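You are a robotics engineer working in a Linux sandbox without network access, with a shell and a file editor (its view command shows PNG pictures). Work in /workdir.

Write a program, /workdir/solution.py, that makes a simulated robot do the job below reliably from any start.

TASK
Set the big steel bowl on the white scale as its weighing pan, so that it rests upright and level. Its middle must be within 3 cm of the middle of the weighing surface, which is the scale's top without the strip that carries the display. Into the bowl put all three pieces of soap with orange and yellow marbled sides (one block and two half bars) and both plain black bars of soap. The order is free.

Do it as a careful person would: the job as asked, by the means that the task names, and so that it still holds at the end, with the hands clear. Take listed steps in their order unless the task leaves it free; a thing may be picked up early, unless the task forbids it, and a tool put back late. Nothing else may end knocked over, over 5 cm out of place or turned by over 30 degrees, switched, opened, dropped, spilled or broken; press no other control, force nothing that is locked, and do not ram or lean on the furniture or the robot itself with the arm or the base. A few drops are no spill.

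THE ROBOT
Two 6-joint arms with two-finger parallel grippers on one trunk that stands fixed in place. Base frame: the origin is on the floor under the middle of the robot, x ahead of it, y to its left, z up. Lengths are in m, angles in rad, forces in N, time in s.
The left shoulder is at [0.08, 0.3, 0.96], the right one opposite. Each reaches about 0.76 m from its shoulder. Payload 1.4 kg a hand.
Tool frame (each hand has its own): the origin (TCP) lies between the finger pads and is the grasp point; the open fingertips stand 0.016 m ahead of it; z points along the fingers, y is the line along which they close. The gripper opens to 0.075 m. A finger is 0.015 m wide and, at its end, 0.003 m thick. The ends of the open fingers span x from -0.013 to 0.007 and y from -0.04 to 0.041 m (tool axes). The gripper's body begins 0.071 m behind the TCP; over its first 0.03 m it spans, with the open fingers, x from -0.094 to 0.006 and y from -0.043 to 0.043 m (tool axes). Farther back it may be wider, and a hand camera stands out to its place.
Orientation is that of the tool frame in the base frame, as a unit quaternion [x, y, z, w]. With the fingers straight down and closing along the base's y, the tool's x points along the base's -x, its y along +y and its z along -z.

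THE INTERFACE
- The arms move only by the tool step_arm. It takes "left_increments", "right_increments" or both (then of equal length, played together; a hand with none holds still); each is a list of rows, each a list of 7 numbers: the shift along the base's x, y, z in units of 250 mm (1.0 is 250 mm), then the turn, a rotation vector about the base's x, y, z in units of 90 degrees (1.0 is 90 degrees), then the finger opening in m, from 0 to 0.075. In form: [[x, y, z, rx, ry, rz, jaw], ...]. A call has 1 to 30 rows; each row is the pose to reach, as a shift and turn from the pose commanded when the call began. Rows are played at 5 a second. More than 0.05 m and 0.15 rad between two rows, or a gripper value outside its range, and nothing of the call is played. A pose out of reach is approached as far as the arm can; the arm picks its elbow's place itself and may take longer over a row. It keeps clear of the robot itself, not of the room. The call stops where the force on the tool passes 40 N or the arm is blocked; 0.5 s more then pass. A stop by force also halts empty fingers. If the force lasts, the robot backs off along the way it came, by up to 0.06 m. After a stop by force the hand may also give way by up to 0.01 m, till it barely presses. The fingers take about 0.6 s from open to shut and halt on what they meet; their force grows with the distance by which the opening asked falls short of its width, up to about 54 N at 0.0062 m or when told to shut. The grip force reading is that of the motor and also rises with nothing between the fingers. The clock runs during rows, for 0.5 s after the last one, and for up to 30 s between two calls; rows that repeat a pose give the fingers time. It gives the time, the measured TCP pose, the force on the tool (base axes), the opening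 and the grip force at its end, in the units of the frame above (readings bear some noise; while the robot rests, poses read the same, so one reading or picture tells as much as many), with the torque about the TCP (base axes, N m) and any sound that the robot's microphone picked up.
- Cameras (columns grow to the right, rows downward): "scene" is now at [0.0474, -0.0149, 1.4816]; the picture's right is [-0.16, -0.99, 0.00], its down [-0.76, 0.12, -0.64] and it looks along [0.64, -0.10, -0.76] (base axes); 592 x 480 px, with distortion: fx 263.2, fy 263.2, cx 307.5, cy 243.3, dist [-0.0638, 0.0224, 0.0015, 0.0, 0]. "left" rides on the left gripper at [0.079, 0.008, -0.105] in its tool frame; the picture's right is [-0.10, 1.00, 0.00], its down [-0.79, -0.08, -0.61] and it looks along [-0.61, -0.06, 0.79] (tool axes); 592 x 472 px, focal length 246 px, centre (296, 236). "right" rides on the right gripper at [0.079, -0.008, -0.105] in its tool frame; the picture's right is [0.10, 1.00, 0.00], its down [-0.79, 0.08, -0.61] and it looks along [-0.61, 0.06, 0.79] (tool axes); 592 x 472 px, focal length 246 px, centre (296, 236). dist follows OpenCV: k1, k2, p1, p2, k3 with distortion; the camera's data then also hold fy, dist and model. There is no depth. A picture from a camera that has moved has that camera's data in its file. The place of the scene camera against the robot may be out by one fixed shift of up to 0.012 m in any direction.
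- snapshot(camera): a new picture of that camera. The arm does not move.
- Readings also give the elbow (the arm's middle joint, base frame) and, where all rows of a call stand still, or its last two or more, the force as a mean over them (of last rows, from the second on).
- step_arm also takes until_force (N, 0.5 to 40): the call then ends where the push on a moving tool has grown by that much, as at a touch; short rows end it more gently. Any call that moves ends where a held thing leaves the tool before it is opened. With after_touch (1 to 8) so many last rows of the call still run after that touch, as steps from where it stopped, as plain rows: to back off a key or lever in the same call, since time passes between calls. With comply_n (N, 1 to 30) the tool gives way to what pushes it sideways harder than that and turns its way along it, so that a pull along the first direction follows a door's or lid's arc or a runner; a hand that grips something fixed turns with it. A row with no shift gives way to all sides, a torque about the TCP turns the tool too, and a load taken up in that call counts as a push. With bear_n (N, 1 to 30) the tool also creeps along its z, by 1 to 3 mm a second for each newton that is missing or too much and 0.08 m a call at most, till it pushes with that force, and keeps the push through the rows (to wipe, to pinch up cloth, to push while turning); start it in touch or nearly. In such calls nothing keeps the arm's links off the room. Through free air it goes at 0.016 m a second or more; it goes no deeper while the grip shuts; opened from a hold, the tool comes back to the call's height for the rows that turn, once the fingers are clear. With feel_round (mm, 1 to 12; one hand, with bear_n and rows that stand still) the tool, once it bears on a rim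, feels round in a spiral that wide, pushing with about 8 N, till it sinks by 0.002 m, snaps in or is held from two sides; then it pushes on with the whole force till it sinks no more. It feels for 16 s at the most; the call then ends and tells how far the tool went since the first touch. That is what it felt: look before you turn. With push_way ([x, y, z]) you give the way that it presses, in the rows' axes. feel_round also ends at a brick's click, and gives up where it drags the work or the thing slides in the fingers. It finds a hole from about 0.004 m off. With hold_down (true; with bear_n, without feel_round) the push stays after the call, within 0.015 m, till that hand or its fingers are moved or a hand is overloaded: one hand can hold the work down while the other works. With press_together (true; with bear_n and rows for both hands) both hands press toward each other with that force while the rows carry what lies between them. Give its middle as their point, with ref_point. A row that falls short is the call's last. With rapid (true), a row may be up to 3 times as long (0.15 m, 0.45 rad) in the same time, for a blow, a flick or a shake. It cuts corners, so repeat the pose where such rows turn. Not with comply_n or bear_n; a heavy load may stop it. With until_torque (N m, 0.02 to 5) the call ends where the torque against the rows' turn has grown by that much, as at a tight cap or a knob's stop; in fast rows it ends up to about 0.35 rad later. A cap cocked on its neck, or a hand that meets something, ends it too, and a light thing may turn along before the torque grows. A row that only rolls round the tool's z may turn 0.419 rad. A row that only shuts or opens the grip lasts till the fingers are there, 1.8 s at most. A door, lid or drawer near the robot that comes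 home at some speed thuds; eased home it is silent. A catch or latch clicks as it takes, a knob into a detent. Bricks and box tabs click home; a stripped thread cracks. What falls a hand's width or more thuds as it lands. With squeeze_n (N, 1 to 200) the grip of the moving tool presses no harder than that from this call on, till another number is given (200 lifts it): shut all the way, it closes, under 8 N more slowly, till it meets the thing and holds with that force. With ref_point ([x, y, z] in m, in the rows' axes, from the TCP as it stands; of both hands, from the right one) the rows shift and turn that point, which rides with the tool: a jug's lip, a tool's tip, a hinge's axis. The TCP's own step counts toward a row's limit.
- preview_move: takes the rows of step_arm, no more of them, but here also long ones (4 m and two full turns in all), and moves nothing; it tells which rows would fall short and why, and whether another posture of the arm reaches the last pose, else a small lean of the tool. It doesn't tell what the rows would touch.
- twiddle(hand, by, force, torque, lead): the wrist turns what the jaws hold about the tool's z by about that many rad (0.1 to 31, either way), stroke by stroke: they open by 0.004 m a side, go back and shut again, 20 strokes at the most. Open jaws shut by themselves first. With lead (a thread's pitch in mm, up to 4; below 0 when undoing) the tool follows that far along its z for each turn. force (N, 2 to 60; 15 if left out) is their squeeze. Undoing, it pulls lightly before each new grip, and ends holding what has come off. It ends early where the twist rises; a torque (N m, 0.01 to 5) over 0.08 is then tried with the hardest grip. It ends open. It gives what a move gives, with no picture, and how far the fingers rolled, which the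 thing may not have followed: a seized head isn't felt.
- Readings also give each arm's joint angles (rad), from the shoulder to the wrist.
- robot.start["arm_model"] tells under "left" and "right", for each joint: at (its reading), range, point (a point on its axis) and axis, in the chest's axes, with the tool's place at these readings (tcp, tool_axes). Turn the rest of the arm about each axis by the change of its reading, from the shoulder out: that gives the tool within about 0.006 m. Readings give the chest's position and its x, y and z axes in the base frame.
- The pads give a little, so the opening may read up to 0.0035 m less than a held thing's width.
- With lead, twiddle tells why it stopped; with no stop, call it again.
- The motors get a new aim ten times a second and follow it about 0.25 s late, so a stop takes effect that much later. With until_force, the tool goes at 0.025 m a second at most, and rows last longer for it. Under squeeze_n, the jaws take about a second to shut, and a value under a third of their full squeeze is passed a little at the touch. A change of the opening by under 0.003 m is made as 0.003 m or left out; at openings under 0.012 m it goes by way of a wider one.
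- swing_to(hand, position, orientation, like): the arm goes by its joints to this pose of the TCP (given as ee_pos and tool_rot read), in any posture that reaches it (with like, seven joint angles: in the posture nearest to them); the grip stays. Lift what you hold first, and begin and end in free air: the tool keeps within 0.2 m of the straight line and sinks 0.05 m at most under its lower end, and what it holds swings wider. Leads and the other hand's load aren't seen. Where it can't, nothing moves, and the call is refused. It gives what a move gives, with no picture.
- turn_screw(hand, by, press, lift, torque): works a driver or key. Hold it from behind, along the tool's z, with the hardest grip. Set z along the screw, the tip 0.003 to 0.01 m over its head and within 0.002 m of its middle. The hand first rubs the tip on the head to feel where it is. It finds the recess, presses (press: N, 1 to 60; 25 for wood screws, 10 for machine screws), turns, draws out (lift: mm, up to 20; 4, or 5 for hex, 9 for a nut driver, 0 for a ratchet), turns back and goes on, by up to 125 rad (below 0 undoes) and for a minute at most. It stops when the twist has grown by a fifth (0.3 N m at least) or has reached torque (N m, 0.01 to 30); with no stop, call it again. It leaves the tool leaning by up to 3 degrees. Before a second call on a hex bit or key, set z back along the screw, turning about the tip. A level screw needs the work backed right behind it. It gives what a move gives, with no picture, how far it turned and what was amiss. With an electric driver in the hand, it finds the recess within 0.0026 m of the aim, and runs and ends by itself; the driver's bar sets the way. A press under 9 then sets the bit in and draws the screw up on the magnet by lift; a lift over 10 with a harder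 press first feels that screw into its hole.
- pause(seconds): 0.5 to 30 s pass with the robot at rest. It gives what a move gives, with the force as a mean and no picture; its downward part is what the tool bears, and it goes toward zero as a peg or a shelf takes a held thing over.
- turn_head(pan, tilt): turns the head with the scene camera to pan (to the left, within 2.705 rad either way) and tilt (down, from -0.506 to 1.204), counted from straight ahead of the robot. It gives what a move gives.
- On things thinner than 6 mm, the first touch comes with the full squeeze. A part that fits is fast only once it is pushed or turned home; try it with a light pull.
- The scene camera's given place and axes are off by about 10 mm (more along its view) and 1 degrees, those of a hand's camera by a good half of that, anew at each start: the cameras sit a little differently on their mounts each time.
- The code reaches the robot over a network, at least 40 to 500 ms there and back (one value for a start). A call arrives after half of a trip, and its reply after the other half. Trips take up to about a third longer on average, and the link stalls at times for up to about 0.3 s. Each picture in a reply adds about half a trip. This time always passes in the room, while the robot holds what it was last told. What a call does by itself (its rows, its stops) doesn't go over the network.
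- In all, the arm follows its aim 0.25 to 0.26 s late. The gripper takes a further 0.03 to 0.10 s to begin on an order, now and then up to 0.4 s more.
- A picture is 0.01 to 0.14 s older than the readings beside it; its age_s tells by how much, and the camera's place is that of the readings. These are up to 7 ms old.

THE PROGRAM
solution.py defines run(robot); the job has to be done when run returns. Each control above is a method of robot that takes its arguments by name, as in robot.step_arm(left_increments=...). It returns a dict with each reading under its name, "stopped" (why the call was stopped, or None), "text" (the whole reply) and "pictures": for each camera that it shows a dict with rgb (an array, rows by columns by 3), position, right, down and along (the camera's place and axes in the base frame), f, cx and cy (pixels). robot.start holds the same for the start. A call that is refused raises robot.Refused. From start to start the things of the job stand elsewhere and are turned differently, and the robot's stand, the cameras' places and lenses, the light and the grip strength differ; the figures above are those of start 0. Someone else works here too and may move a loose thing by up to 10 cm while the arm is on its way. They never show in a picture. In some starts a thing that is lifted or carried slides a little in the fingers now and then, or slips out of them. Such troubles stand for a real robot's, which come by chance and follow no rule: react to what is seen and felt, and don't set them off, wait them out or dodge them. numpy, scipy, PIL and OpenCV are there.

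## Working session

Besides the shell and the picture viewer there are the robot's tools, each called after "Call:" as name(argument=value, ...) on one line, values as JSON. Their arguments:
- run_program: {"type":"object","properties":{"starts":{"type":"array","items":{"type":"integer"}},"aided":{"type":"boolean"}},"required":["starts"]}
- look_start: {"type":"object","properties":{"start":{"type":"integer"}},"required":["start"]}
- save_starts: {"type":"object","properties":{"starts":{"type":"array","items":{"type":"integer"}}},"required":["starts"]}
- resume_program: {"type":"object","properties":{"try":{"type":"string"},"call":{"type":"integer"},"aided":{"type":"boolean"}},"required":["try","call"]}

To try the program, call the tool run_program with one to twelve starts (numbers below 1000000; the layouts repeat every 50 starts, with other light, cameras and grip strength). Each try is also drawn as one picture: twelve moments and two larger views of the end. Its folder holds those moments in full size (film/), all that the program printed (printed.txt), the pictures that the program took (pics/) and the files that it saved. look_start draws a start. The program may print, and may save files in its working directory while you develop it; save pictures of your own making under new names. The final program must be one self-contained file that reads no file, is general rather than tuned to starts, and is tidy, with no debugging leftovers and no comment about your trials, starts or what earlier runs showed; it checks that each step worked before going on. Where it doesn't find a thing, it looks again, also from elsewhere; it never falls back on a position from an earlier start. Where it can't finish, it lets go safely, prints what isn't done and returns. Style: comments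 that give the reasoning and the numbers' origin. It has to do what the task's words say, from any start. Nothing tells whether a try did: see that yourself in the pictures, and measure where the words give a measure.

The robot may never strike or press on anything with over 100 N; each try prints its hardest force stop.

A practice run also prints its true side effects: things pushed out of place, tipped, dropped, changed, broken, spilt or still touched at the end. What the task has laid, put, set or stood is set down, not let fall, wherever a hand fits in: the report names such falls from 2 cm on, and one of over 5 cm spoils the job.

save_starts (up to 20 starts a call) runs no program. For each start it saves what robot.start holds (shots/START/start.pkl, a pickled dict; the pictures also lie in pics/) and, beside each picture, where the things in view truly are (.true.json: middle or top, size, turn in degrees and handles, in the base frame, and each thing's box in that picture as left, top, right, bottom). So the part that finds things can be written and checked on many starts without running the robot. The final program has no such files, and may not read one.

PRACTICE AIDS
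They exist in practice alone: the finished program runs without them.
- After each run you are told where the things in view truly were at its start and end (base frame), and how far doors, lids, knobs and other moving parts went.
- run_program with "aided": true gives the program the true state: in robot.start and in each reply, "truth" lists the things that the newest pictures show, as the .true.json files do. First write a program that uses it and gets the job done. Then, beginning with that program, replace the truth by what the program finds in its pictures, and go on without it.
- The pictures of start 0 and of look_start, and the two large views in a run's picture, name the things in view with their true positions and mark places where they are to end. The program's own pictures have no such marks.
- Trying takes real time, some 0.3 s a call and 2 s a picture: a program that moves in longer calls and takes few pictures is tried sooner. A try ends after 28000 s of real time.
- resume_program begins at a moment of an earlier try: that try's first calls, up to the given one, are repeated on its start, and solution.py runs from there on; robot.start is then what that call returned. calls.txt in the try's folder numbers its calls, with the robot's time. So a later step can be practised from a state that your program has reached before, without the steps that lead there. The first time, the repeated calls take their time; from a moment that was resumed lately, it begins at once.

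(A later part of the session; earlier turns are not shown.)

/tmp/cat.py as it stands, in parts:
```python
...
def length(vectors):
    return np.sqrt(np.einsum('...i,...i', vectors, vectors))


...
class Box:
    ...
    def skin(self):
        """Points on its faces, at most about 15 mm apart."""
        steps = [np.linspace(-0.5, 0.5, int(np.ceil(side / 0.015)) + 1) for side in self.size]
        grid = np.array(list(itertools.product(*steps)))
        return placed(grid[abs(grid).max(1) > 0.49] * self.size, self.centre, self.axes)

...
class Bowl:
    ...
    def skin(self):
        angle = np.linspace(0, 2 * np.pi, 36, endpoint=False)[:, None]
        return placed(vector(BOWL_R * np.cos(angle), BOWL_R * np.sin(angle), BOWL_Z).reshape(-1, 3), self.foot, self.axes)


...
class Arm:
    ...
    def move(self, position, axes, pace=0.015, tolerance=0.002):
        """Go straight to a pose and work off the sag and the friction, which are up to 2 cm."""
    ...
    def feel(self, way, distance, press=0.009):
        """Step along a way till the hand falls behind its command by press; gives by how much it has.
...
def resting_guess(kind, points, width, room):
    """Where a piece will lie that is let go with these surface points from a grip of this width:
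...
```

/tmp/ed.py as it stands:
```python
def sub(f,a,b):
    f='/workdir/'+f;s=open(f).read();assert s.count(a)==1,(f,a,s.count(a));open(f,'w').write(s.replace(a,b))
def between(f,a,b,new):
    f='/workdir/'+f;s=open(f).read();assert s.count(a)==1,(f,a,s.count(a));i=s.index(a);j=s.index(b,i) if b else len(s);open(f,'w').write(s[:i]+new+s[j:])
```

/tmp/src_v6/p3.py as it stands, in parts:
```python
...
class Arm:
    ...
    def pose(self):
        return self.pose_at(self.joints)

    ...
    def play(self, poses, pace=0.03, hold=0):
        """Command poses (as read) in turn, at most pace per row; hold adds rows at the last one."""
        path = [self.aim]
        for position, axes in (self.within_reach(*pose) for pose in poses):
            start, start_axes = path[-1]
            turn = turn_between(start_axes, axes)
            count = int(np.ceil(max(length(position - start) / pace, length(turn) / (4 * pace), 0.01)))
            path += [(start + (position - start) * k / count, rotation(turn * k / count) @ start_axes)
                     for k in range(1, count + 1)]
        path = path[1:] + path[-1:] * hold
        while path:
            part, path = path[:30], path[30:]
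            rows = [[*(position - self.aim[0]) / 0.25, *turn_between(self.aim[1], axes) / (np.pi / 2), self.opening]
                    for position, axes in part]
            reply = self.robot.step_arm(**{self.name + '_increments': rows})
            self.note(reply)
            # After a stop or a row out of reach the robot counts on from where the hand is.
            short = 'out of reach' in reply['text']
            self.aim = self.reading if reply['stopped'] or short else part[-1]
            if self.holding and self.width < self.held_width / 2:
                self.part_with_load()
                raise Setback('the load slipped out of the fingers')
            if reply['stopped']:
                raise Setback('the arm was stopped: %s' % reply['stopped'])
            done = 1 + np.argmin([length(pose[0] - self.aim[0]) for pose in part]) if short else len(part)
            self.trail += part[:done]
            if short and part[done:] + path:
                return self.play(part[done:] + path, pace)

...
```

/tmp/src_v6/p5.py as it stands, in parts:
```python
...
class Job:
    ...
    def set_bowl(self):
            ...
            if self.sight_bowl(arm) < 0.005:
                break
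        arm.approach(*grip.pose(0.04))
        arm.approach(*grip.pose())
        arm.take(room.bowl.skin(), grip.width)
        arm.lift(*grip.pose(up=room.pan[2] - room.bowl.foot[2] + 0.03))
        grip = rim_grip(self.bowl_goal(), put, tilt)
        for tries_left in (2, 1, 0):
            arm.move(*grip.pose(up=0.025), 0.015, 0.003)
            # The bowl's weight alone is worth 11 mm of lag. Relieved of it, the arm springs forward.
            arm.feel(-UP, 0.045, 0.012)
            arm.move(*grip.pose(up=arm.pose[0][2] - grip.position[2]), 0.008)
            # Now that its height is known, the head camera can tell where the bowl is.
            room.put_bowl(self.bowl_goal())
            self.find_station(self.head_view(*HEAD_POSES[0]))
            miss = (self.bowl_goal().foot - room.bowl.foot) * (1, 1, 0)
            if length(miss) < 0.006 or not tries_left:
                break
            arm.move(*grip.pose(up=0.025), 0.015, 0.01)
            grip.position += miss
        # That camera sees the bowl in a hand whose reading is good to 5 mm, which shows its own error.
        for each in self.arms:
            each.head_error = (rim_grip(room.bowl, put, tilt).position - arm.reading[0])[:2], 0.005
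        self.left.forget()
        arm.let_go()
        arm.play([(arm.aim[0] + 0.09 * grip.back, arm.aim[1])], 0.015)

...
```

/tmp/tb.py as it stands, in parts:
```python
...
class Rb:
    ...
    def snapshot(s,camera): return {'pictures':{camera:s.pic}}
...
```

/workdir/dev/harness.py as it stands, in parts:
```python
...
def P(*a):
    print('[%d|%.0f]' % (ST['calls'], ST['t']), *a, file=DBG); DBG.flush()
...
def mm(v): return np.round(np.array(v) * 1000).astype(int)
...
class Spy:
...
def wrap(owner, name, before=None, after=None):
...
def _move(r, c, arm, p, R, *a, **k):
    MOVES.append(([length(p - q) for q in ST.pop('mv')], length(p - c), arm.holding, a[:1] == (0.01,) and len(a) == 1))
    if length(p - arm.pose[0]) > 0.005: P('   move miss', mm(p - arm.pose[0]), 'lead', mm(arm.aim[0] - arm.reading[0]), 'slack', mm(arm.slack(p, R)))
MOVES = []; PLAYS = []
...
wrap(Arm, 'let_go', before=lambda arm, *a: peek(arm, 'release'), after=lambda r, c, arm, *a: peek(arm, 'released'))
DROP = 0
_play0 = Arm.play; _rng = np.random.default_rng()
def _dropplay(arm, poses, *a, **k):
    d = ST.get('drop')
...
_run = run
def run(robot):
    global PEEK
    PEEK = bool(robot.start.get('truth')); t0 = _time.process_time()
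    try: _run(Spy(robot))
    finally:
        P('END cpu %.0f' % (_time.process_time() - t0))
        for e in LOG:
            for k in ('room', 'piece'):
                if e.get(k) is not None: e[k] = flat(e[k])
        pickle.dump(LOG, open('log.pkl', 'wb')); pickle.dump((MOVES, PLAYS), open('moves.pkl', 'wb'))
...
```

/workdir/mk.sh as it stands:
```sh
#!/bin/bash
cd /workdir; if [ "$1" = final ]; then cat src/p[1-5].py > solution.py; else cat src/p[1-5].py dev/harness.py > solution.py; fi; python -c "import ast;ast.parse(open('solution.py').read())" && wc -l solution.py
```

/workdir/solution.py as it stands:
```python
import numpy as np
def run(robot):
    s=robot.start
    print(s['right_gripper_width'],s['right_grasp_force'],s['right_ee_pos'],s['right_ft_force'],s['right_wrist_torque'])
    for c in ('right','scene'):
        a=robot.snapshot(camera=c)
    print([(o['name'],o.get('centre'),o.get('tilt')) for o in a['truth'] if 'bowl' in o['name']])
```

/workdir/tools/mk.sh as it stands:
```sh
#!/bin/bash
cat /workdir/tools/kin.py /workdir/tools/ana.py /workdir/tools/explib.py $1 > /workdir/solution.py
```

```bash
cd /workdir; grep -h -B2 "slipped out" runs/0{1,20,21,22,23}*/debug.txt | grep -E "!!|SETBACK" | cut -c1-220 | head -40; grep -h "shut to" runs/*/debug.txt | cut -c1-100 | head
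```

```text
[207|398]    !! stopped in row 7 (left hand): the held thing left the tool; the commanded pose is now the measured one ['stopped in row 7 (left hand): the held thing left the tool; the commanded pose is now the measured 
[207|398] SETBACK the load slipped out of the fingers ['transfer', 'pick', 'move', 'play'] [[520, 49, 958], [253, -501, 1106]]
[333|550]    !! stopped in row 7 (left hand): the held thing left the tool; the commanded pose is now the measured one ['stops so far: 2, the hardest at 40 N', 'stopped in row 7 (left hand): the held thing left the tool;
[333|550] SETBACK the load slipped out of the fingers ['transfer', 'pick', 'move', 'play'] [[523, 171, 932], [251, -500, 1105]]
[176|296]    !! stopped in row 7 (left hand): the held thing left the tool; the commanded pose is now the measured one ['stopped in row 7 (left hand): the held thing left the tool; the commanded pose is now the measured 
[176|296] SETBACK the load slipped out of the fingers ['transfer', 'lay', 'travel', 'play'] [[498, 85, 987], [253, -502, 1106]]
[209|380]    !! stopped in row 1 (left hand): the held thing left the tool; the commanded pose is now the measured one ['stopped in row 1 (left hand): the held thing left the tool; the commanded pose is now the measured 
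[209|380] SETBACK the load slipped out of the fingers ['transfer', 'pick', 'move', 'play'] [[567, 71, 953], [253, -502, 1106]]
[335|633]    !! stopped in row 7 (left hand): the held thing left the tool; the commanded pose is now the measured one ['stopped in row 7 (left hand): the held thing left the tool; the commanded pose is now the measured 
[335|633] SETBACK the load slipped out of the fingers ['transfer', 'pick', 'move', 'play'] [[571, 49, 933], [252, -501, 1105]]
[56|121]    !! None ['heard: thud']
[57|124] SETBACK the load slipped out of the fingers ['transfer', 'pick', 'move', '_dropplay', 'play'] [[541, 337, 977], [253, -501, 1105]]
[230|607] SETBACK the load slipped out of the fingers ['transfer', 'lay', 'travel', '_dropplay', 'play'] [[581, 114, 1022], [253, -501, 1105]]
[387|986] SETBACK the load slipped out of the fingers ['transfer', 'lay', 'travel', '_dropplay', 'play'] [[559, 14, 1103], [253, -501, 1105]]
[99|154]    !! None ['heard: thud, thud']
[100|156] SETBACK the load slipped out of the fingers ['transfer', 'lay', 'travel', '_dropplay', 'play'] [[496, 121, 1089], [251, -499, 1106]]
[206|405]    !! None ['heard: thud']
[207|407] SETBACK the load slipped out of the fingers ['transfer', 'lay', 'travel', '_dropplay', 'play'] [[470, 154, 1073], [251, -499, 1106]]
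[290|579] SETBACK the load slipped out of the fingers ['transfer', 'lay', 'travel', '_dropplay', 'play'] [[502, 18, 1079], [251, -499, 1106]]
[74|135]    !! None ['heard: thud']
[75|138] SETBACK the load slipped out of the fingers ['transfer', 'lay', 'travel', '_dropplay', 'play'] [[530, 200, 1119], [253, -501, 1106]]
[268|576] SETBACK the load slipped out of the fingers ['transfer', 'pick', 'move', '_dropplay', 'play'] [[570, 34, 908], [253, -501, 1106]]
[104|165] SETBACK the load slipped out of the fingers ['transfer', 'pick', 'move', '_dropplay', 'play'] [[449, 188, 966], [250, -499, 1104]]
[324|592] SETBACK the load slipped out of the fingers ['transfer', 'lay', 'travel', '_dropplay', 'play'] [[475, 134, 1144], [250, -499, 1104]]
[190|308]    !! stopped in row 7 (left hand): the held thing left the tool; the commanded pose is now the measured one ['stopped in row 7 (left hand): the held thing left the tool; the commanded pose is now the measured 
[190|308] SETBACK the load slipped out of the fingers ['transfer', 'pick', 'move', '_dropplay', 'play'] [[471, 164, 960], [251, -500, 1104]]
[223|368]    !! stopped in row 7 (left hand): the held thing left the tool; the commanded pose is now the measured one ['stopped in row 7 (left hand): the held thing left the tool; the commanded pose is now the measured 
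[223|368] SETBACK the load slipped out of the fingers ['transfer', 'pick', 'lift', 'move', '_dropplay', 'play'] [[466, 107, 924], [252, -500, 1103]]
[166|256]    !! stopped in row 15 (left hand): the held thing left the tool; the commanded pose is now the measured one ['stopped in row 15 (left hand): the held thing left the tool; the commanded pose is now the measure
[166|256] SETBACK the load slipped out of the fingers ['transfer', 'lay', 'travel', '_dropplay', 'play'] [[542, 162, 1056], [251, -500, 1105]]
[77|114]    !! stopped in row 7 (left hand): the held thing left the tool; the commanded pose is now the measured one ['stopped in row 7 (left hand): the held thing left the tool; the commanded pose is now the measured o
[77|114] SETBACK the load slipped out of the fingers ['transfer', 'pick', 'lift', 'move', '_dropplay', 'play'] [[490, 348, 988], [252, -501, 1105]]
[86|138]    !! None ['heard: thud']
[87|140] SETBACK the load slipped out of the fingers ['transfer', 'lay', 'travel', '_dropplay', 'play'] [[427, 267, 1026], [250, -499, 1104]]
[145|248] SETBACK the load slipped out of the fingers ['transfer', 'pick', 'lift', 'move', '_dropplay', 'play'] [[483, 180, 975], [252, -500, 1107]]
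[213|373] SETBACK the load slipped out of the fingers ['transfer', 'pick', 'lift', 'move', '_dropplay', 'play'] [[493, 170, 935], [252, -500, 1107]]
[210|388]    !! stopped in row 9 (left hand): the held thing left the tool; the commanded pose is now the measured one ['stopped in row 9 (left hand): the held thing left the tool; the commanded pose is now the measured 
[210|388] SETBACK the load slipped out of the fingers ['transfer', 'lay', 'travel', '_dropplay', 'play'] [[504, 187, 1094], [253, -500, 1107]]
[158|288]    !! stopped in row 5 (left hand): the held thing left the tool; the commanded pose is now the measured one ['stopped in row 5 (left hand): the held thing left the tool; the commanded pose is now the measured 
[158|288] SETBACK the load slipped out of the fingers ['transfer', 'pick', 'lift', 'move', '_dropplay', 'play'] [[528, 259, 952], [250, -500, 1105]]
[282|413] SETBACK <run_path>.Setback: the fingers shut to 0 mm
[319|467] SETBACK <run_path>.Setback: the fingers shut to 0 mm
[343|508] SETBACK <run_path>.Setback: the fingers shut to 0 mm
[262|696] SETBACK the fingers shut to 0 mm instead of 27 mm ['transfer', 'pick', 'take'] [[566, 107,
[232|426] SETBACK the fingers shut to 39 mm instead of 22 mm ['transfer', 'pick', 'take'] [[505, 169
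[80|124] SETBACK the fingers shut to 0 mm instead of 35 mm ['transfer', 'pick', 'take'] [[530, 375, 
[170|361] SETBACK the fingers shut to 0 mm instead of 37 mm ['transfer', 'pick', 'take'] [[540, 187,
[562|1311] SETBACK the fingers shut to 0 mm instead of 27 mm ['transfer', 'pick', 'take'] [[528, 83,
[649|1459] SETBACK the fingers shut to 0 mm instead of 58 mm ['transfer', 'pick', 'take'] [[493, 63,
[810|1764] SETBACK the fingers shut to 0 mm instead of 58 mm ['transfer', 'pick', 'take'] [[501, 28,
```

```bash
cd /workdir; python - <<'E'
exec(open('/tmp/ed.py').read())
sub('src/p3.py',"""            if self.holding and self.width < self.held_width / 2:
""","""            # Empty fingers read 0. A load that has only slid, even to the bowl's 6 mm lip, is still held.
            if self.holding and (self.width < 0.002 or 'left the tool' in reply['text']):
""")
sub('dev/harness.py',"""    try: _run(Spy(robot))
""","""    spy = Spy(robot)
    if RESUME is not None:
        r = robot.step_arm(left_increments=[[0] * 6 + [OPEN]] * 5, right_increments=[[0] * 6 + [OPEN]] * 5)
        spy.start = dict(r, pictures={c: robot.snapshot(camera=c)['pictures'][c] for c in ('left', 'right')}); PEEK = True
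        def fill(r, c, j, view):
            while r and RESUME:
                k = RESUME.pop(0); j.room.pile.append(resting_guess(k, Box(k, j.room.bowl.foot + (0, .03 * (len(j.room.pile) % 3 - 1) * (0 < len(j.room.pile) < 3), .1), np.eye(3), SOAP[k]).skin(), SOAP[k][1], j.room))
        wrap(Job, 'find_station', after=fill)
    try: _run(spy)
""")
sub('dev/harness.py',"DROP = 0\n","DROP = 0\nRESUME = None\n")
sub('dev/harness.py',"""    if length(p - arm.pose[0]) > 0.005: P(""","""    if arm.holding and abs(arm.width - arm.held_width) > 0.003: P('   width', mm(arm.width))
    if length(p - arm.pose[0]) > 0.005: P(""")
E
sed -i "s/^RESUME = None/RESUME = ['marbled block'] + ['marbled half bar'] * 2/" dev/harness.py; ./mk.sh; sed -n 255,261p runs/025_start38/calls.txt
```

```text
1742 solution.py
255 368.9 s snapshot
256 371.3 s step_arm
257 378.5 s step_arm
258 379.3 s step_arm
259 380.4 s turn_head
260 380.5 s snapshot
261 385.4 s step_arm
```

Call:
resume_program(try="025_start38", call=258, aided=true)

```text
start 38: the program ran to its end; ended at 596 s after 170 calls; force stops 0; side effects: none; picture: runs/027_start38/film.png
truly, at the start (base frame, m): steel mixing bowl middle [0.576, -0.316, 0.922], turned 4.0 degrees; kitchen scale pan top [0.562, -0.03, 0.878], turned 90.0 degrees; marbled soap half bar middle [0.496, 0.26, 0.916], turned -90.0 degrees; marbled soap half bar middle [0.495, 0.259, 0.879], turned -90.0 degrees; marbled soap bar middle [0.475, 0.395, 0.904], turned 97.0 degrees; tar soap bar middle [0.54, 0.117, 0.9], turned -90.0 degrees; tar soap bar middle [0.536, 0.111, 0.873], turned -90.0 degrees; plain soap bar middle [0.577, 0.291, 0.873], turned -90.0 degrees; plain soap bar middle [0.577, 0.29, 0.9], turned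 -90.0 degrees; clay soap bar middle [0.558, 0.414, 0.893], turned -90.0 degrees; plain soap bar middle [0.579, 0.273, 0.929], turned -90.0 degrees; clay soap bar middle [0.58, 0.414, 0.893], turned -90.0 degrees; rose soap bar middle [0.602, 0.415, 0.893], turned -90.0 degrees; rose soap bar middle [0.622, 0.414, 0.892], turned -90.0 degrees; charcoal soap bar middle [0.629, 0.199, 0.893], turned -90.0 degrees; sage soap bar middle [0.645, 0.31, 0.893], turned -90.0 degrees
truly, at the end (base frame, m): steel mixing bowl middle [0.564, -0.026, 0.94], turned 7.0 degrees; marbled soap half bar middle [0.577, -0.005, 0.901], turned 166.0 degrees; marbled soap half bar middle [0.537, -0.071, 0.913], turned 159.0 degrees; marbled soap bar middle [0.559, -0.033, 0.901], turned -124.0 degrees; tar soap bar middle [0.556, -0.025, 0.932], turned -31.0 degrees; tar soap bar middle [0.551, -0.054, 0.958], turned -44.0 degrees; clay soap bar middle [0.558, 0.414, 0.893], turned -90.0 degrees; clay soap bar middle [0.58, 0.414, 0.893], turned -90.0 degrees; rose soap bar middle [0.602, 0.415, 0.893], turned -90.0 degrees; plain soap bar middle [0.579, 0.273, 0.929], turned -90.0 degrees; plain soap bar middle [0.577, 0.29, 0.9], turned -90.0 degrees; rose soap bar middle [0.622, 0.414, 0.892], turned -90.0 degrees; plain soap bar middle [0.577, 0.291, 0.873], turned -90.0 degrees; rose soap bar middle [0.645, 0.414, 0.892], turned -90.0 degrees
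truly, parts that move: press lever turns from 0 (shut) to 90 (open) degrees: -0 at the start, -0 to -0 on the way, -0 at the end; press ram slides from 0 (shut) to 38 (open) mm: -0 at the start, -0 to -0 on the way, -0 at the end; kitchen scale tare button slides from 0 (shut) to 2 (open) mm: -0 at the start, -0 to -0 on the way, -0 at the end
The bowl stands on the scale with all five pieces of soap in it.
```

```bash
cd /workdir; head -24 runs/027_start38/debug.txt | sed -E 's/ +/ /g; s/\[ /[/g' | cut -c1-200
```

```text
[2|383] SURVEY pan [549 -15 878] yaw -0.6 front -113 pile 3 bowl [6 -96 -3] lack[-18,139,874]99/27 lack[-18,139,900]99/27
[2|383] truth steb[567,-145,934](0,18) kit [562,-30,878](90,None) marh[584,-115,903](158,13) marh[534,-174,895](146,62) marb[560,-136,895](-117,78) tarr[543,110,900](-81,0) tarr[536,111,873](-90,0)
[2|383] CARRY [-100.3 -100.3 41.3]
[7|395] bowl 0.43[3 -15 -1]6 err [-2 14 6] [0.3 -1.7 0.3]
[10|398] bowl 0.44[1 -4 0]6 err [-3 17 6] [0.3 -1.5 -0.1]
[14|405] took 13
[15|405] peek took ('ste', [556, -145, 935], 6.0, 19)
[18|408] move miss [1 -1 -7] lead [13 13 32] slack 115
[30|420] feel 14 lags 4 3 3 7 10 13 17 side [8 5 0]
[34|423] station True [-10 10 0] goal [0 0 0] [('steel mixing b', [552, -19, 944], 8.0, 4)]
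[51|438] feel 15 lags 0 -1 1 4 8 12 16 side [8 4 0]
[55|440] station True [-1 -1 0] goal [0 0 0] [('steel mixing b', [562, -30, 943], 8.0, 4)]
[56|440] peek release ('ste', [562, -30, 943], 8.0, 4)
[58|443] peek released ('ste', [564, -26, 940], 8.0, 0)
[62|452] SURVEY pile 3 bowl [3 5 0] lack[-19,140,874]99/27 lack[-19,140,900]99/27
[62|452] GRIP black bar rel [-4 25 10] p[526 149 910] head -78 tilt 47 bank 0 w 58 75 at [-19 140 900] 99 0.0 back [-0.092 0.434 0.896] cost 0.086
[65|466] piece 0.75[-3 9 -4]-3 err [-16 18 2] [-0.9 2.7 1.4]
[68|469] piece 0.74[1 6 0]1 err [-17 17 3] [-0.7 3.1 2.2]
[73|474] piece 0.74[0 2 2]0 err [-16 18 2] [-0.6 3.2 2.8]
[79|482] took 60
[80|482] peek took ('tar', [544, 111, 900], -82.0, 0)
[80|482] lift [-28 32 40] from edge 65
[83|485] LAY p[-35 16 84] head -30 tilt 47 bank -0 mid [-15 2 75] back [-0.282 0.164 0.945] cost 0.075
[86|493] bowl 0.44[-2 5 3]2 err [-13 18 -3] [-2.2 2. 3. ]
```

```bash
cd /workdir; python - <<'E'
exec(open('/tmp/ed.py').read())
sub('dev/harness.py',"RESUME = [","""SLIDE = 0.022
def _slide(arm, points, width):
    if SLIDE and width == 0.014: p, R = arm.pose; arm.move(p - SLIDE * R[:, 2] / -R[2, 2], R)
wrap(Arm, 'take', before=_slide)
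RESUME = [""")
E
./mk.sh
```

```text
1746 solution.py
```

Call:
resume_program(try="025_start38", call=258, aided=true)

```text
start 38: the program ran to its end; ended at 613 s after 176 calls; force stops 0; side effects: none; picture: runs/028_start38/film.png
truly, at the start (base frame, m): steel mixing bowl middle [0.576, -0.316, 0.922], turned 4.0 degrees; kitchen scale pan top [0.562, -0.03, 0.878], turned 90.0 degrees; marbled soap half bar middle [0.496, 0.26, 0.916], turned -90.0 degrees; marbled soap half bar middle [0.495, 0.259, 0.879], turned -90.0 degrees; marbled soap bar middle [0.475, 0.395, 0.904], turned 97.0 degrees; tar soap bar middle [0.54, 0.117, 0.9], turned -90.0 degrees; tar soap bar middle [0.536, 0.111, 0.873], turned -90.0 degrees; plain soap bar middle [0.577, 0.291, 0.873], turned -90.0 degrees; plain soap bar middle [0.577, 0.29, 0.9], turned -90.0 degrees; clay soap bar middle [0.558, 0.414, 0.893], turned -90.0 degrees; plain soap bar middle [0.579, 0.273, 0.929], turned -90.0 degrees; clay soap bar middle [0.58, 0.414, 0.893], turned -90.0 degrees; rose soap bar middle [0.602, 0.415, 0.893], turned -90.0 degrees; rose soap bar middle [0.622, 0.414, 0.892], turned -90.0 degrees; charcoal soap bar middle [0.629, 0.199, 0.893], turned -90.0 degrees; sage soap bar middle [0.645, 0.31, 0.893], turned -90.0 degrees
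truly, at the end (base frame, m): steel mixing bowl middle [0.561, -0.048, 0.94], turned 6.0 degrees; marbled soap half bar middle [0.575, -0.026, 0.902], turned 164.0 degrees; marbled soap half bar middle [0.533, -0.09, 0.911], turned 157.0 degrees; marbled soap bar middle [0.554, -0.051, 0.901], turned -125.0 degrees; tar soap bar middle [0.558, -0.035, 0.934], turned -32.0 degrees; tar soap bar middle [0.555, -0.026, 0.961], turned -28.0 degrees; clay soap bar middle [0.558, 0.414, 0.893], turned -90.0 degrees; clay soap bar middle [0.58, 0.414, 0.893], turned -90.0 degrees; rose soap bar middle [0.602, 0.415, 0.893], turned -90.0 degrees; plain soap bar middle [0.579, 0.273, 0.929], turned -90.0 degrees; plain soap bar middle [0.577, 0.29, 0.9], turned -90.0 degrees; rose soap bar middle [0.622, 0.414, 0.892], turned -90.0 degrees; plain soap bar middle [0.577, 0.291, 0.873], turned -90.0 degrees; rose soap bar middle [0.645, 0.414, 0.892], turned -90.0 degrees
truly, parts that move: press ram slides from 0 (shut) to 38 (open) mm: -0 at the start, -0 to -0 on the way, -0 at the end; press lever turns from 0 (shut) to 90 (open) degrees: -0 at the start, -0 to -0 on the way, -0 at the end; kitchen scale tare button slides from 0 (shut) to 2 (open) mm: -0 at the start, -0 to -0 on the way, -0 at the end
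The bowl stands on the scale with all five pieces of soap in it.
```

```bash
cd /workdir; head -34 runs/028_start38/debug.txt | sed -E 's/ +/ /g; s/\[ /[/g' | cut -c1-160
```

```text
[2|383] SURVEY pan [547 -12 878] yaw -0.1 front -113 pile 3 bowl [7 -100 -4] lack[-19,139,874]99/27 lack[-19,139,900]99/27
[2|383] truth steb[567,-145,934](0,18) kit [562,-30,878](90,None) marh[584,-115,903](158,13) marh[534,-174,895](146,62) marb[560,-136,895](-117,78) tarr[543,110
[2|383] CARRY [-100.3 -100.3 41.3]
[7|396] bowl 0.40[-2 -11 3]3 err [3 9 3] [0.5 -1.7 0.3]
[10|398] bowl 0.41[0 -3 0]4 err [2 12 2] [0.5 -1.3 0. ]
[16|408] took 8
[17|408] peek took ('ste', [557, -143, 937], 7.0, 16)
[19|410] move miss [0 1 -7] lead [-3 6 -14] slack 114
[29|419] feel 16 lags 4 8 12 16 21 26 side [6 -1 0]
[33|423] station True [-1 11 0] goal [0 0 0] [('steel mixing b', [561, -19, 940], 10.0, 0)]
[38|428] move miss [1 -5 2] lead [-12 -17 -13] slack 91
[44|432] feel 16 lags 5 10 15 19 24 28 side [4 0 0]
[51|438] station True [-1 11 0] goal [0 0 0] [('steel mixing b', [560, -20, 941], 11.0, 0)]
[59|446] feel 14 lags 5 9 13 17 21 25 side [-1 -4 0]
[64|450] move miss [0 2 -5] lead [-17 -10 -27] slack 95
[66|451] station True [1 -9 0] goal [0 0 0] [('steel mixing b', [563, -39, 941], 10.0, 0)]
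[67|451] peek release ('ste', [563, -39, 941], 10.0, 0)
[69|454] peek released ('ste', [563, -40, 941], 9.0, 1)
[73|462] SURVEY pile 3 bowl [-1 -17 0] lack[-19,140,874]96/27 lack[-19,140,900]96/27
[73|462] GRIP black bar rel [-3 25 14] p[525 153 914] head -78 tilt 40 bank 0 w 58 75 at [-19 140 900] 96 0.0 back [-0.054 0.244 0.968] cost 0.089
[77|479] piece 0.74[19 11 -4]5 err [-19 23 3] [-0.5 3.3 4.3]
[77|479] GRIP black bar rel [-5 24 14] p[523 153 914] head -78 tilt 40 bank 0 w 58 75 at [-19 140 900] 101 0.0 back [-0.044 0.209 0.977] cost 0.085
[79|488] piece 0.85[1 5 1]-1 err [-19 21 4] [-0.6 3. 4. ]
[81|490] piece 0.88[0 0 2]0 err [-20 21 3] [-0.3 3. 4. ]
[85|495] piece 0.91[-1 1 4]-2 err [-18 22 0] [-0.4 3.1 4. ]
[91|502] took 59
[92|502] peek took ('tar', [543, 113, 900], -81.0, 0)
[92|502] lift [-28 20 40] from edge 65
[95|506] LAY p[-33 33 88] head -32 tilt 40 bank -0 mid [-13 20 74] back [-0.284 0.177 0.942] cost 0.074
[98|513] bowl 0.45[10 6 1]1 err [-17 20 -2] [-2.3 1.9 3.9]
[101|516] bowl 0.46[2 1 -1]0 err [-18 18 -1] [-2.3 2. 3.6]
[119|532] feel 10 lags -1 -1 0 0 0 -1 0 -1 0 -1 0 1 1 5 9 side [3 -3 1] above plan -19 range 32
[120|532] peek release ('tar', [-4, 15, 57], -32.0, 1) believed [-3 13 59] bowl ([561, -48, 940], 6.0, 0)
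[122|534] peek released ('tar', [-4, 14, 56], -32.0, 6)
```

```bash
cd /workdir; python - <<'E'
exec(open('/tmp/ed.py').read())
sub('src/p5.py',"""            arm.move(*grip.pose(up=0.025), 0.015, 0.003)
""","""            # Over the wall the fingers read about 14 mm. At much less, the bowl has slid 2 cm to its lip.
            clear = 0.025 if arm.width > 0.01 else 0.05
            arm.move(*grip.pose(up=clear), 0.015, 0.003)
""")
sub('src/p5.py',"arm.feel(-UP, 0.045, 0.012)","arm.feel(-UP, clear + 0.02, 0.012)")
sub('src/p5.py',"arm.move(*grip.pose(up=0.025), 0.015, 0.01)","arm.move(*grip.pose(up=clear), 0.015, 0.01)")
E
sed -i "s/^RESUME = .*/RESUME = None/; s/^SLIDE = .*/SLIDE = 0/" dev/harness.py; ./mk.sh
```

```text
1748 solution.py
```

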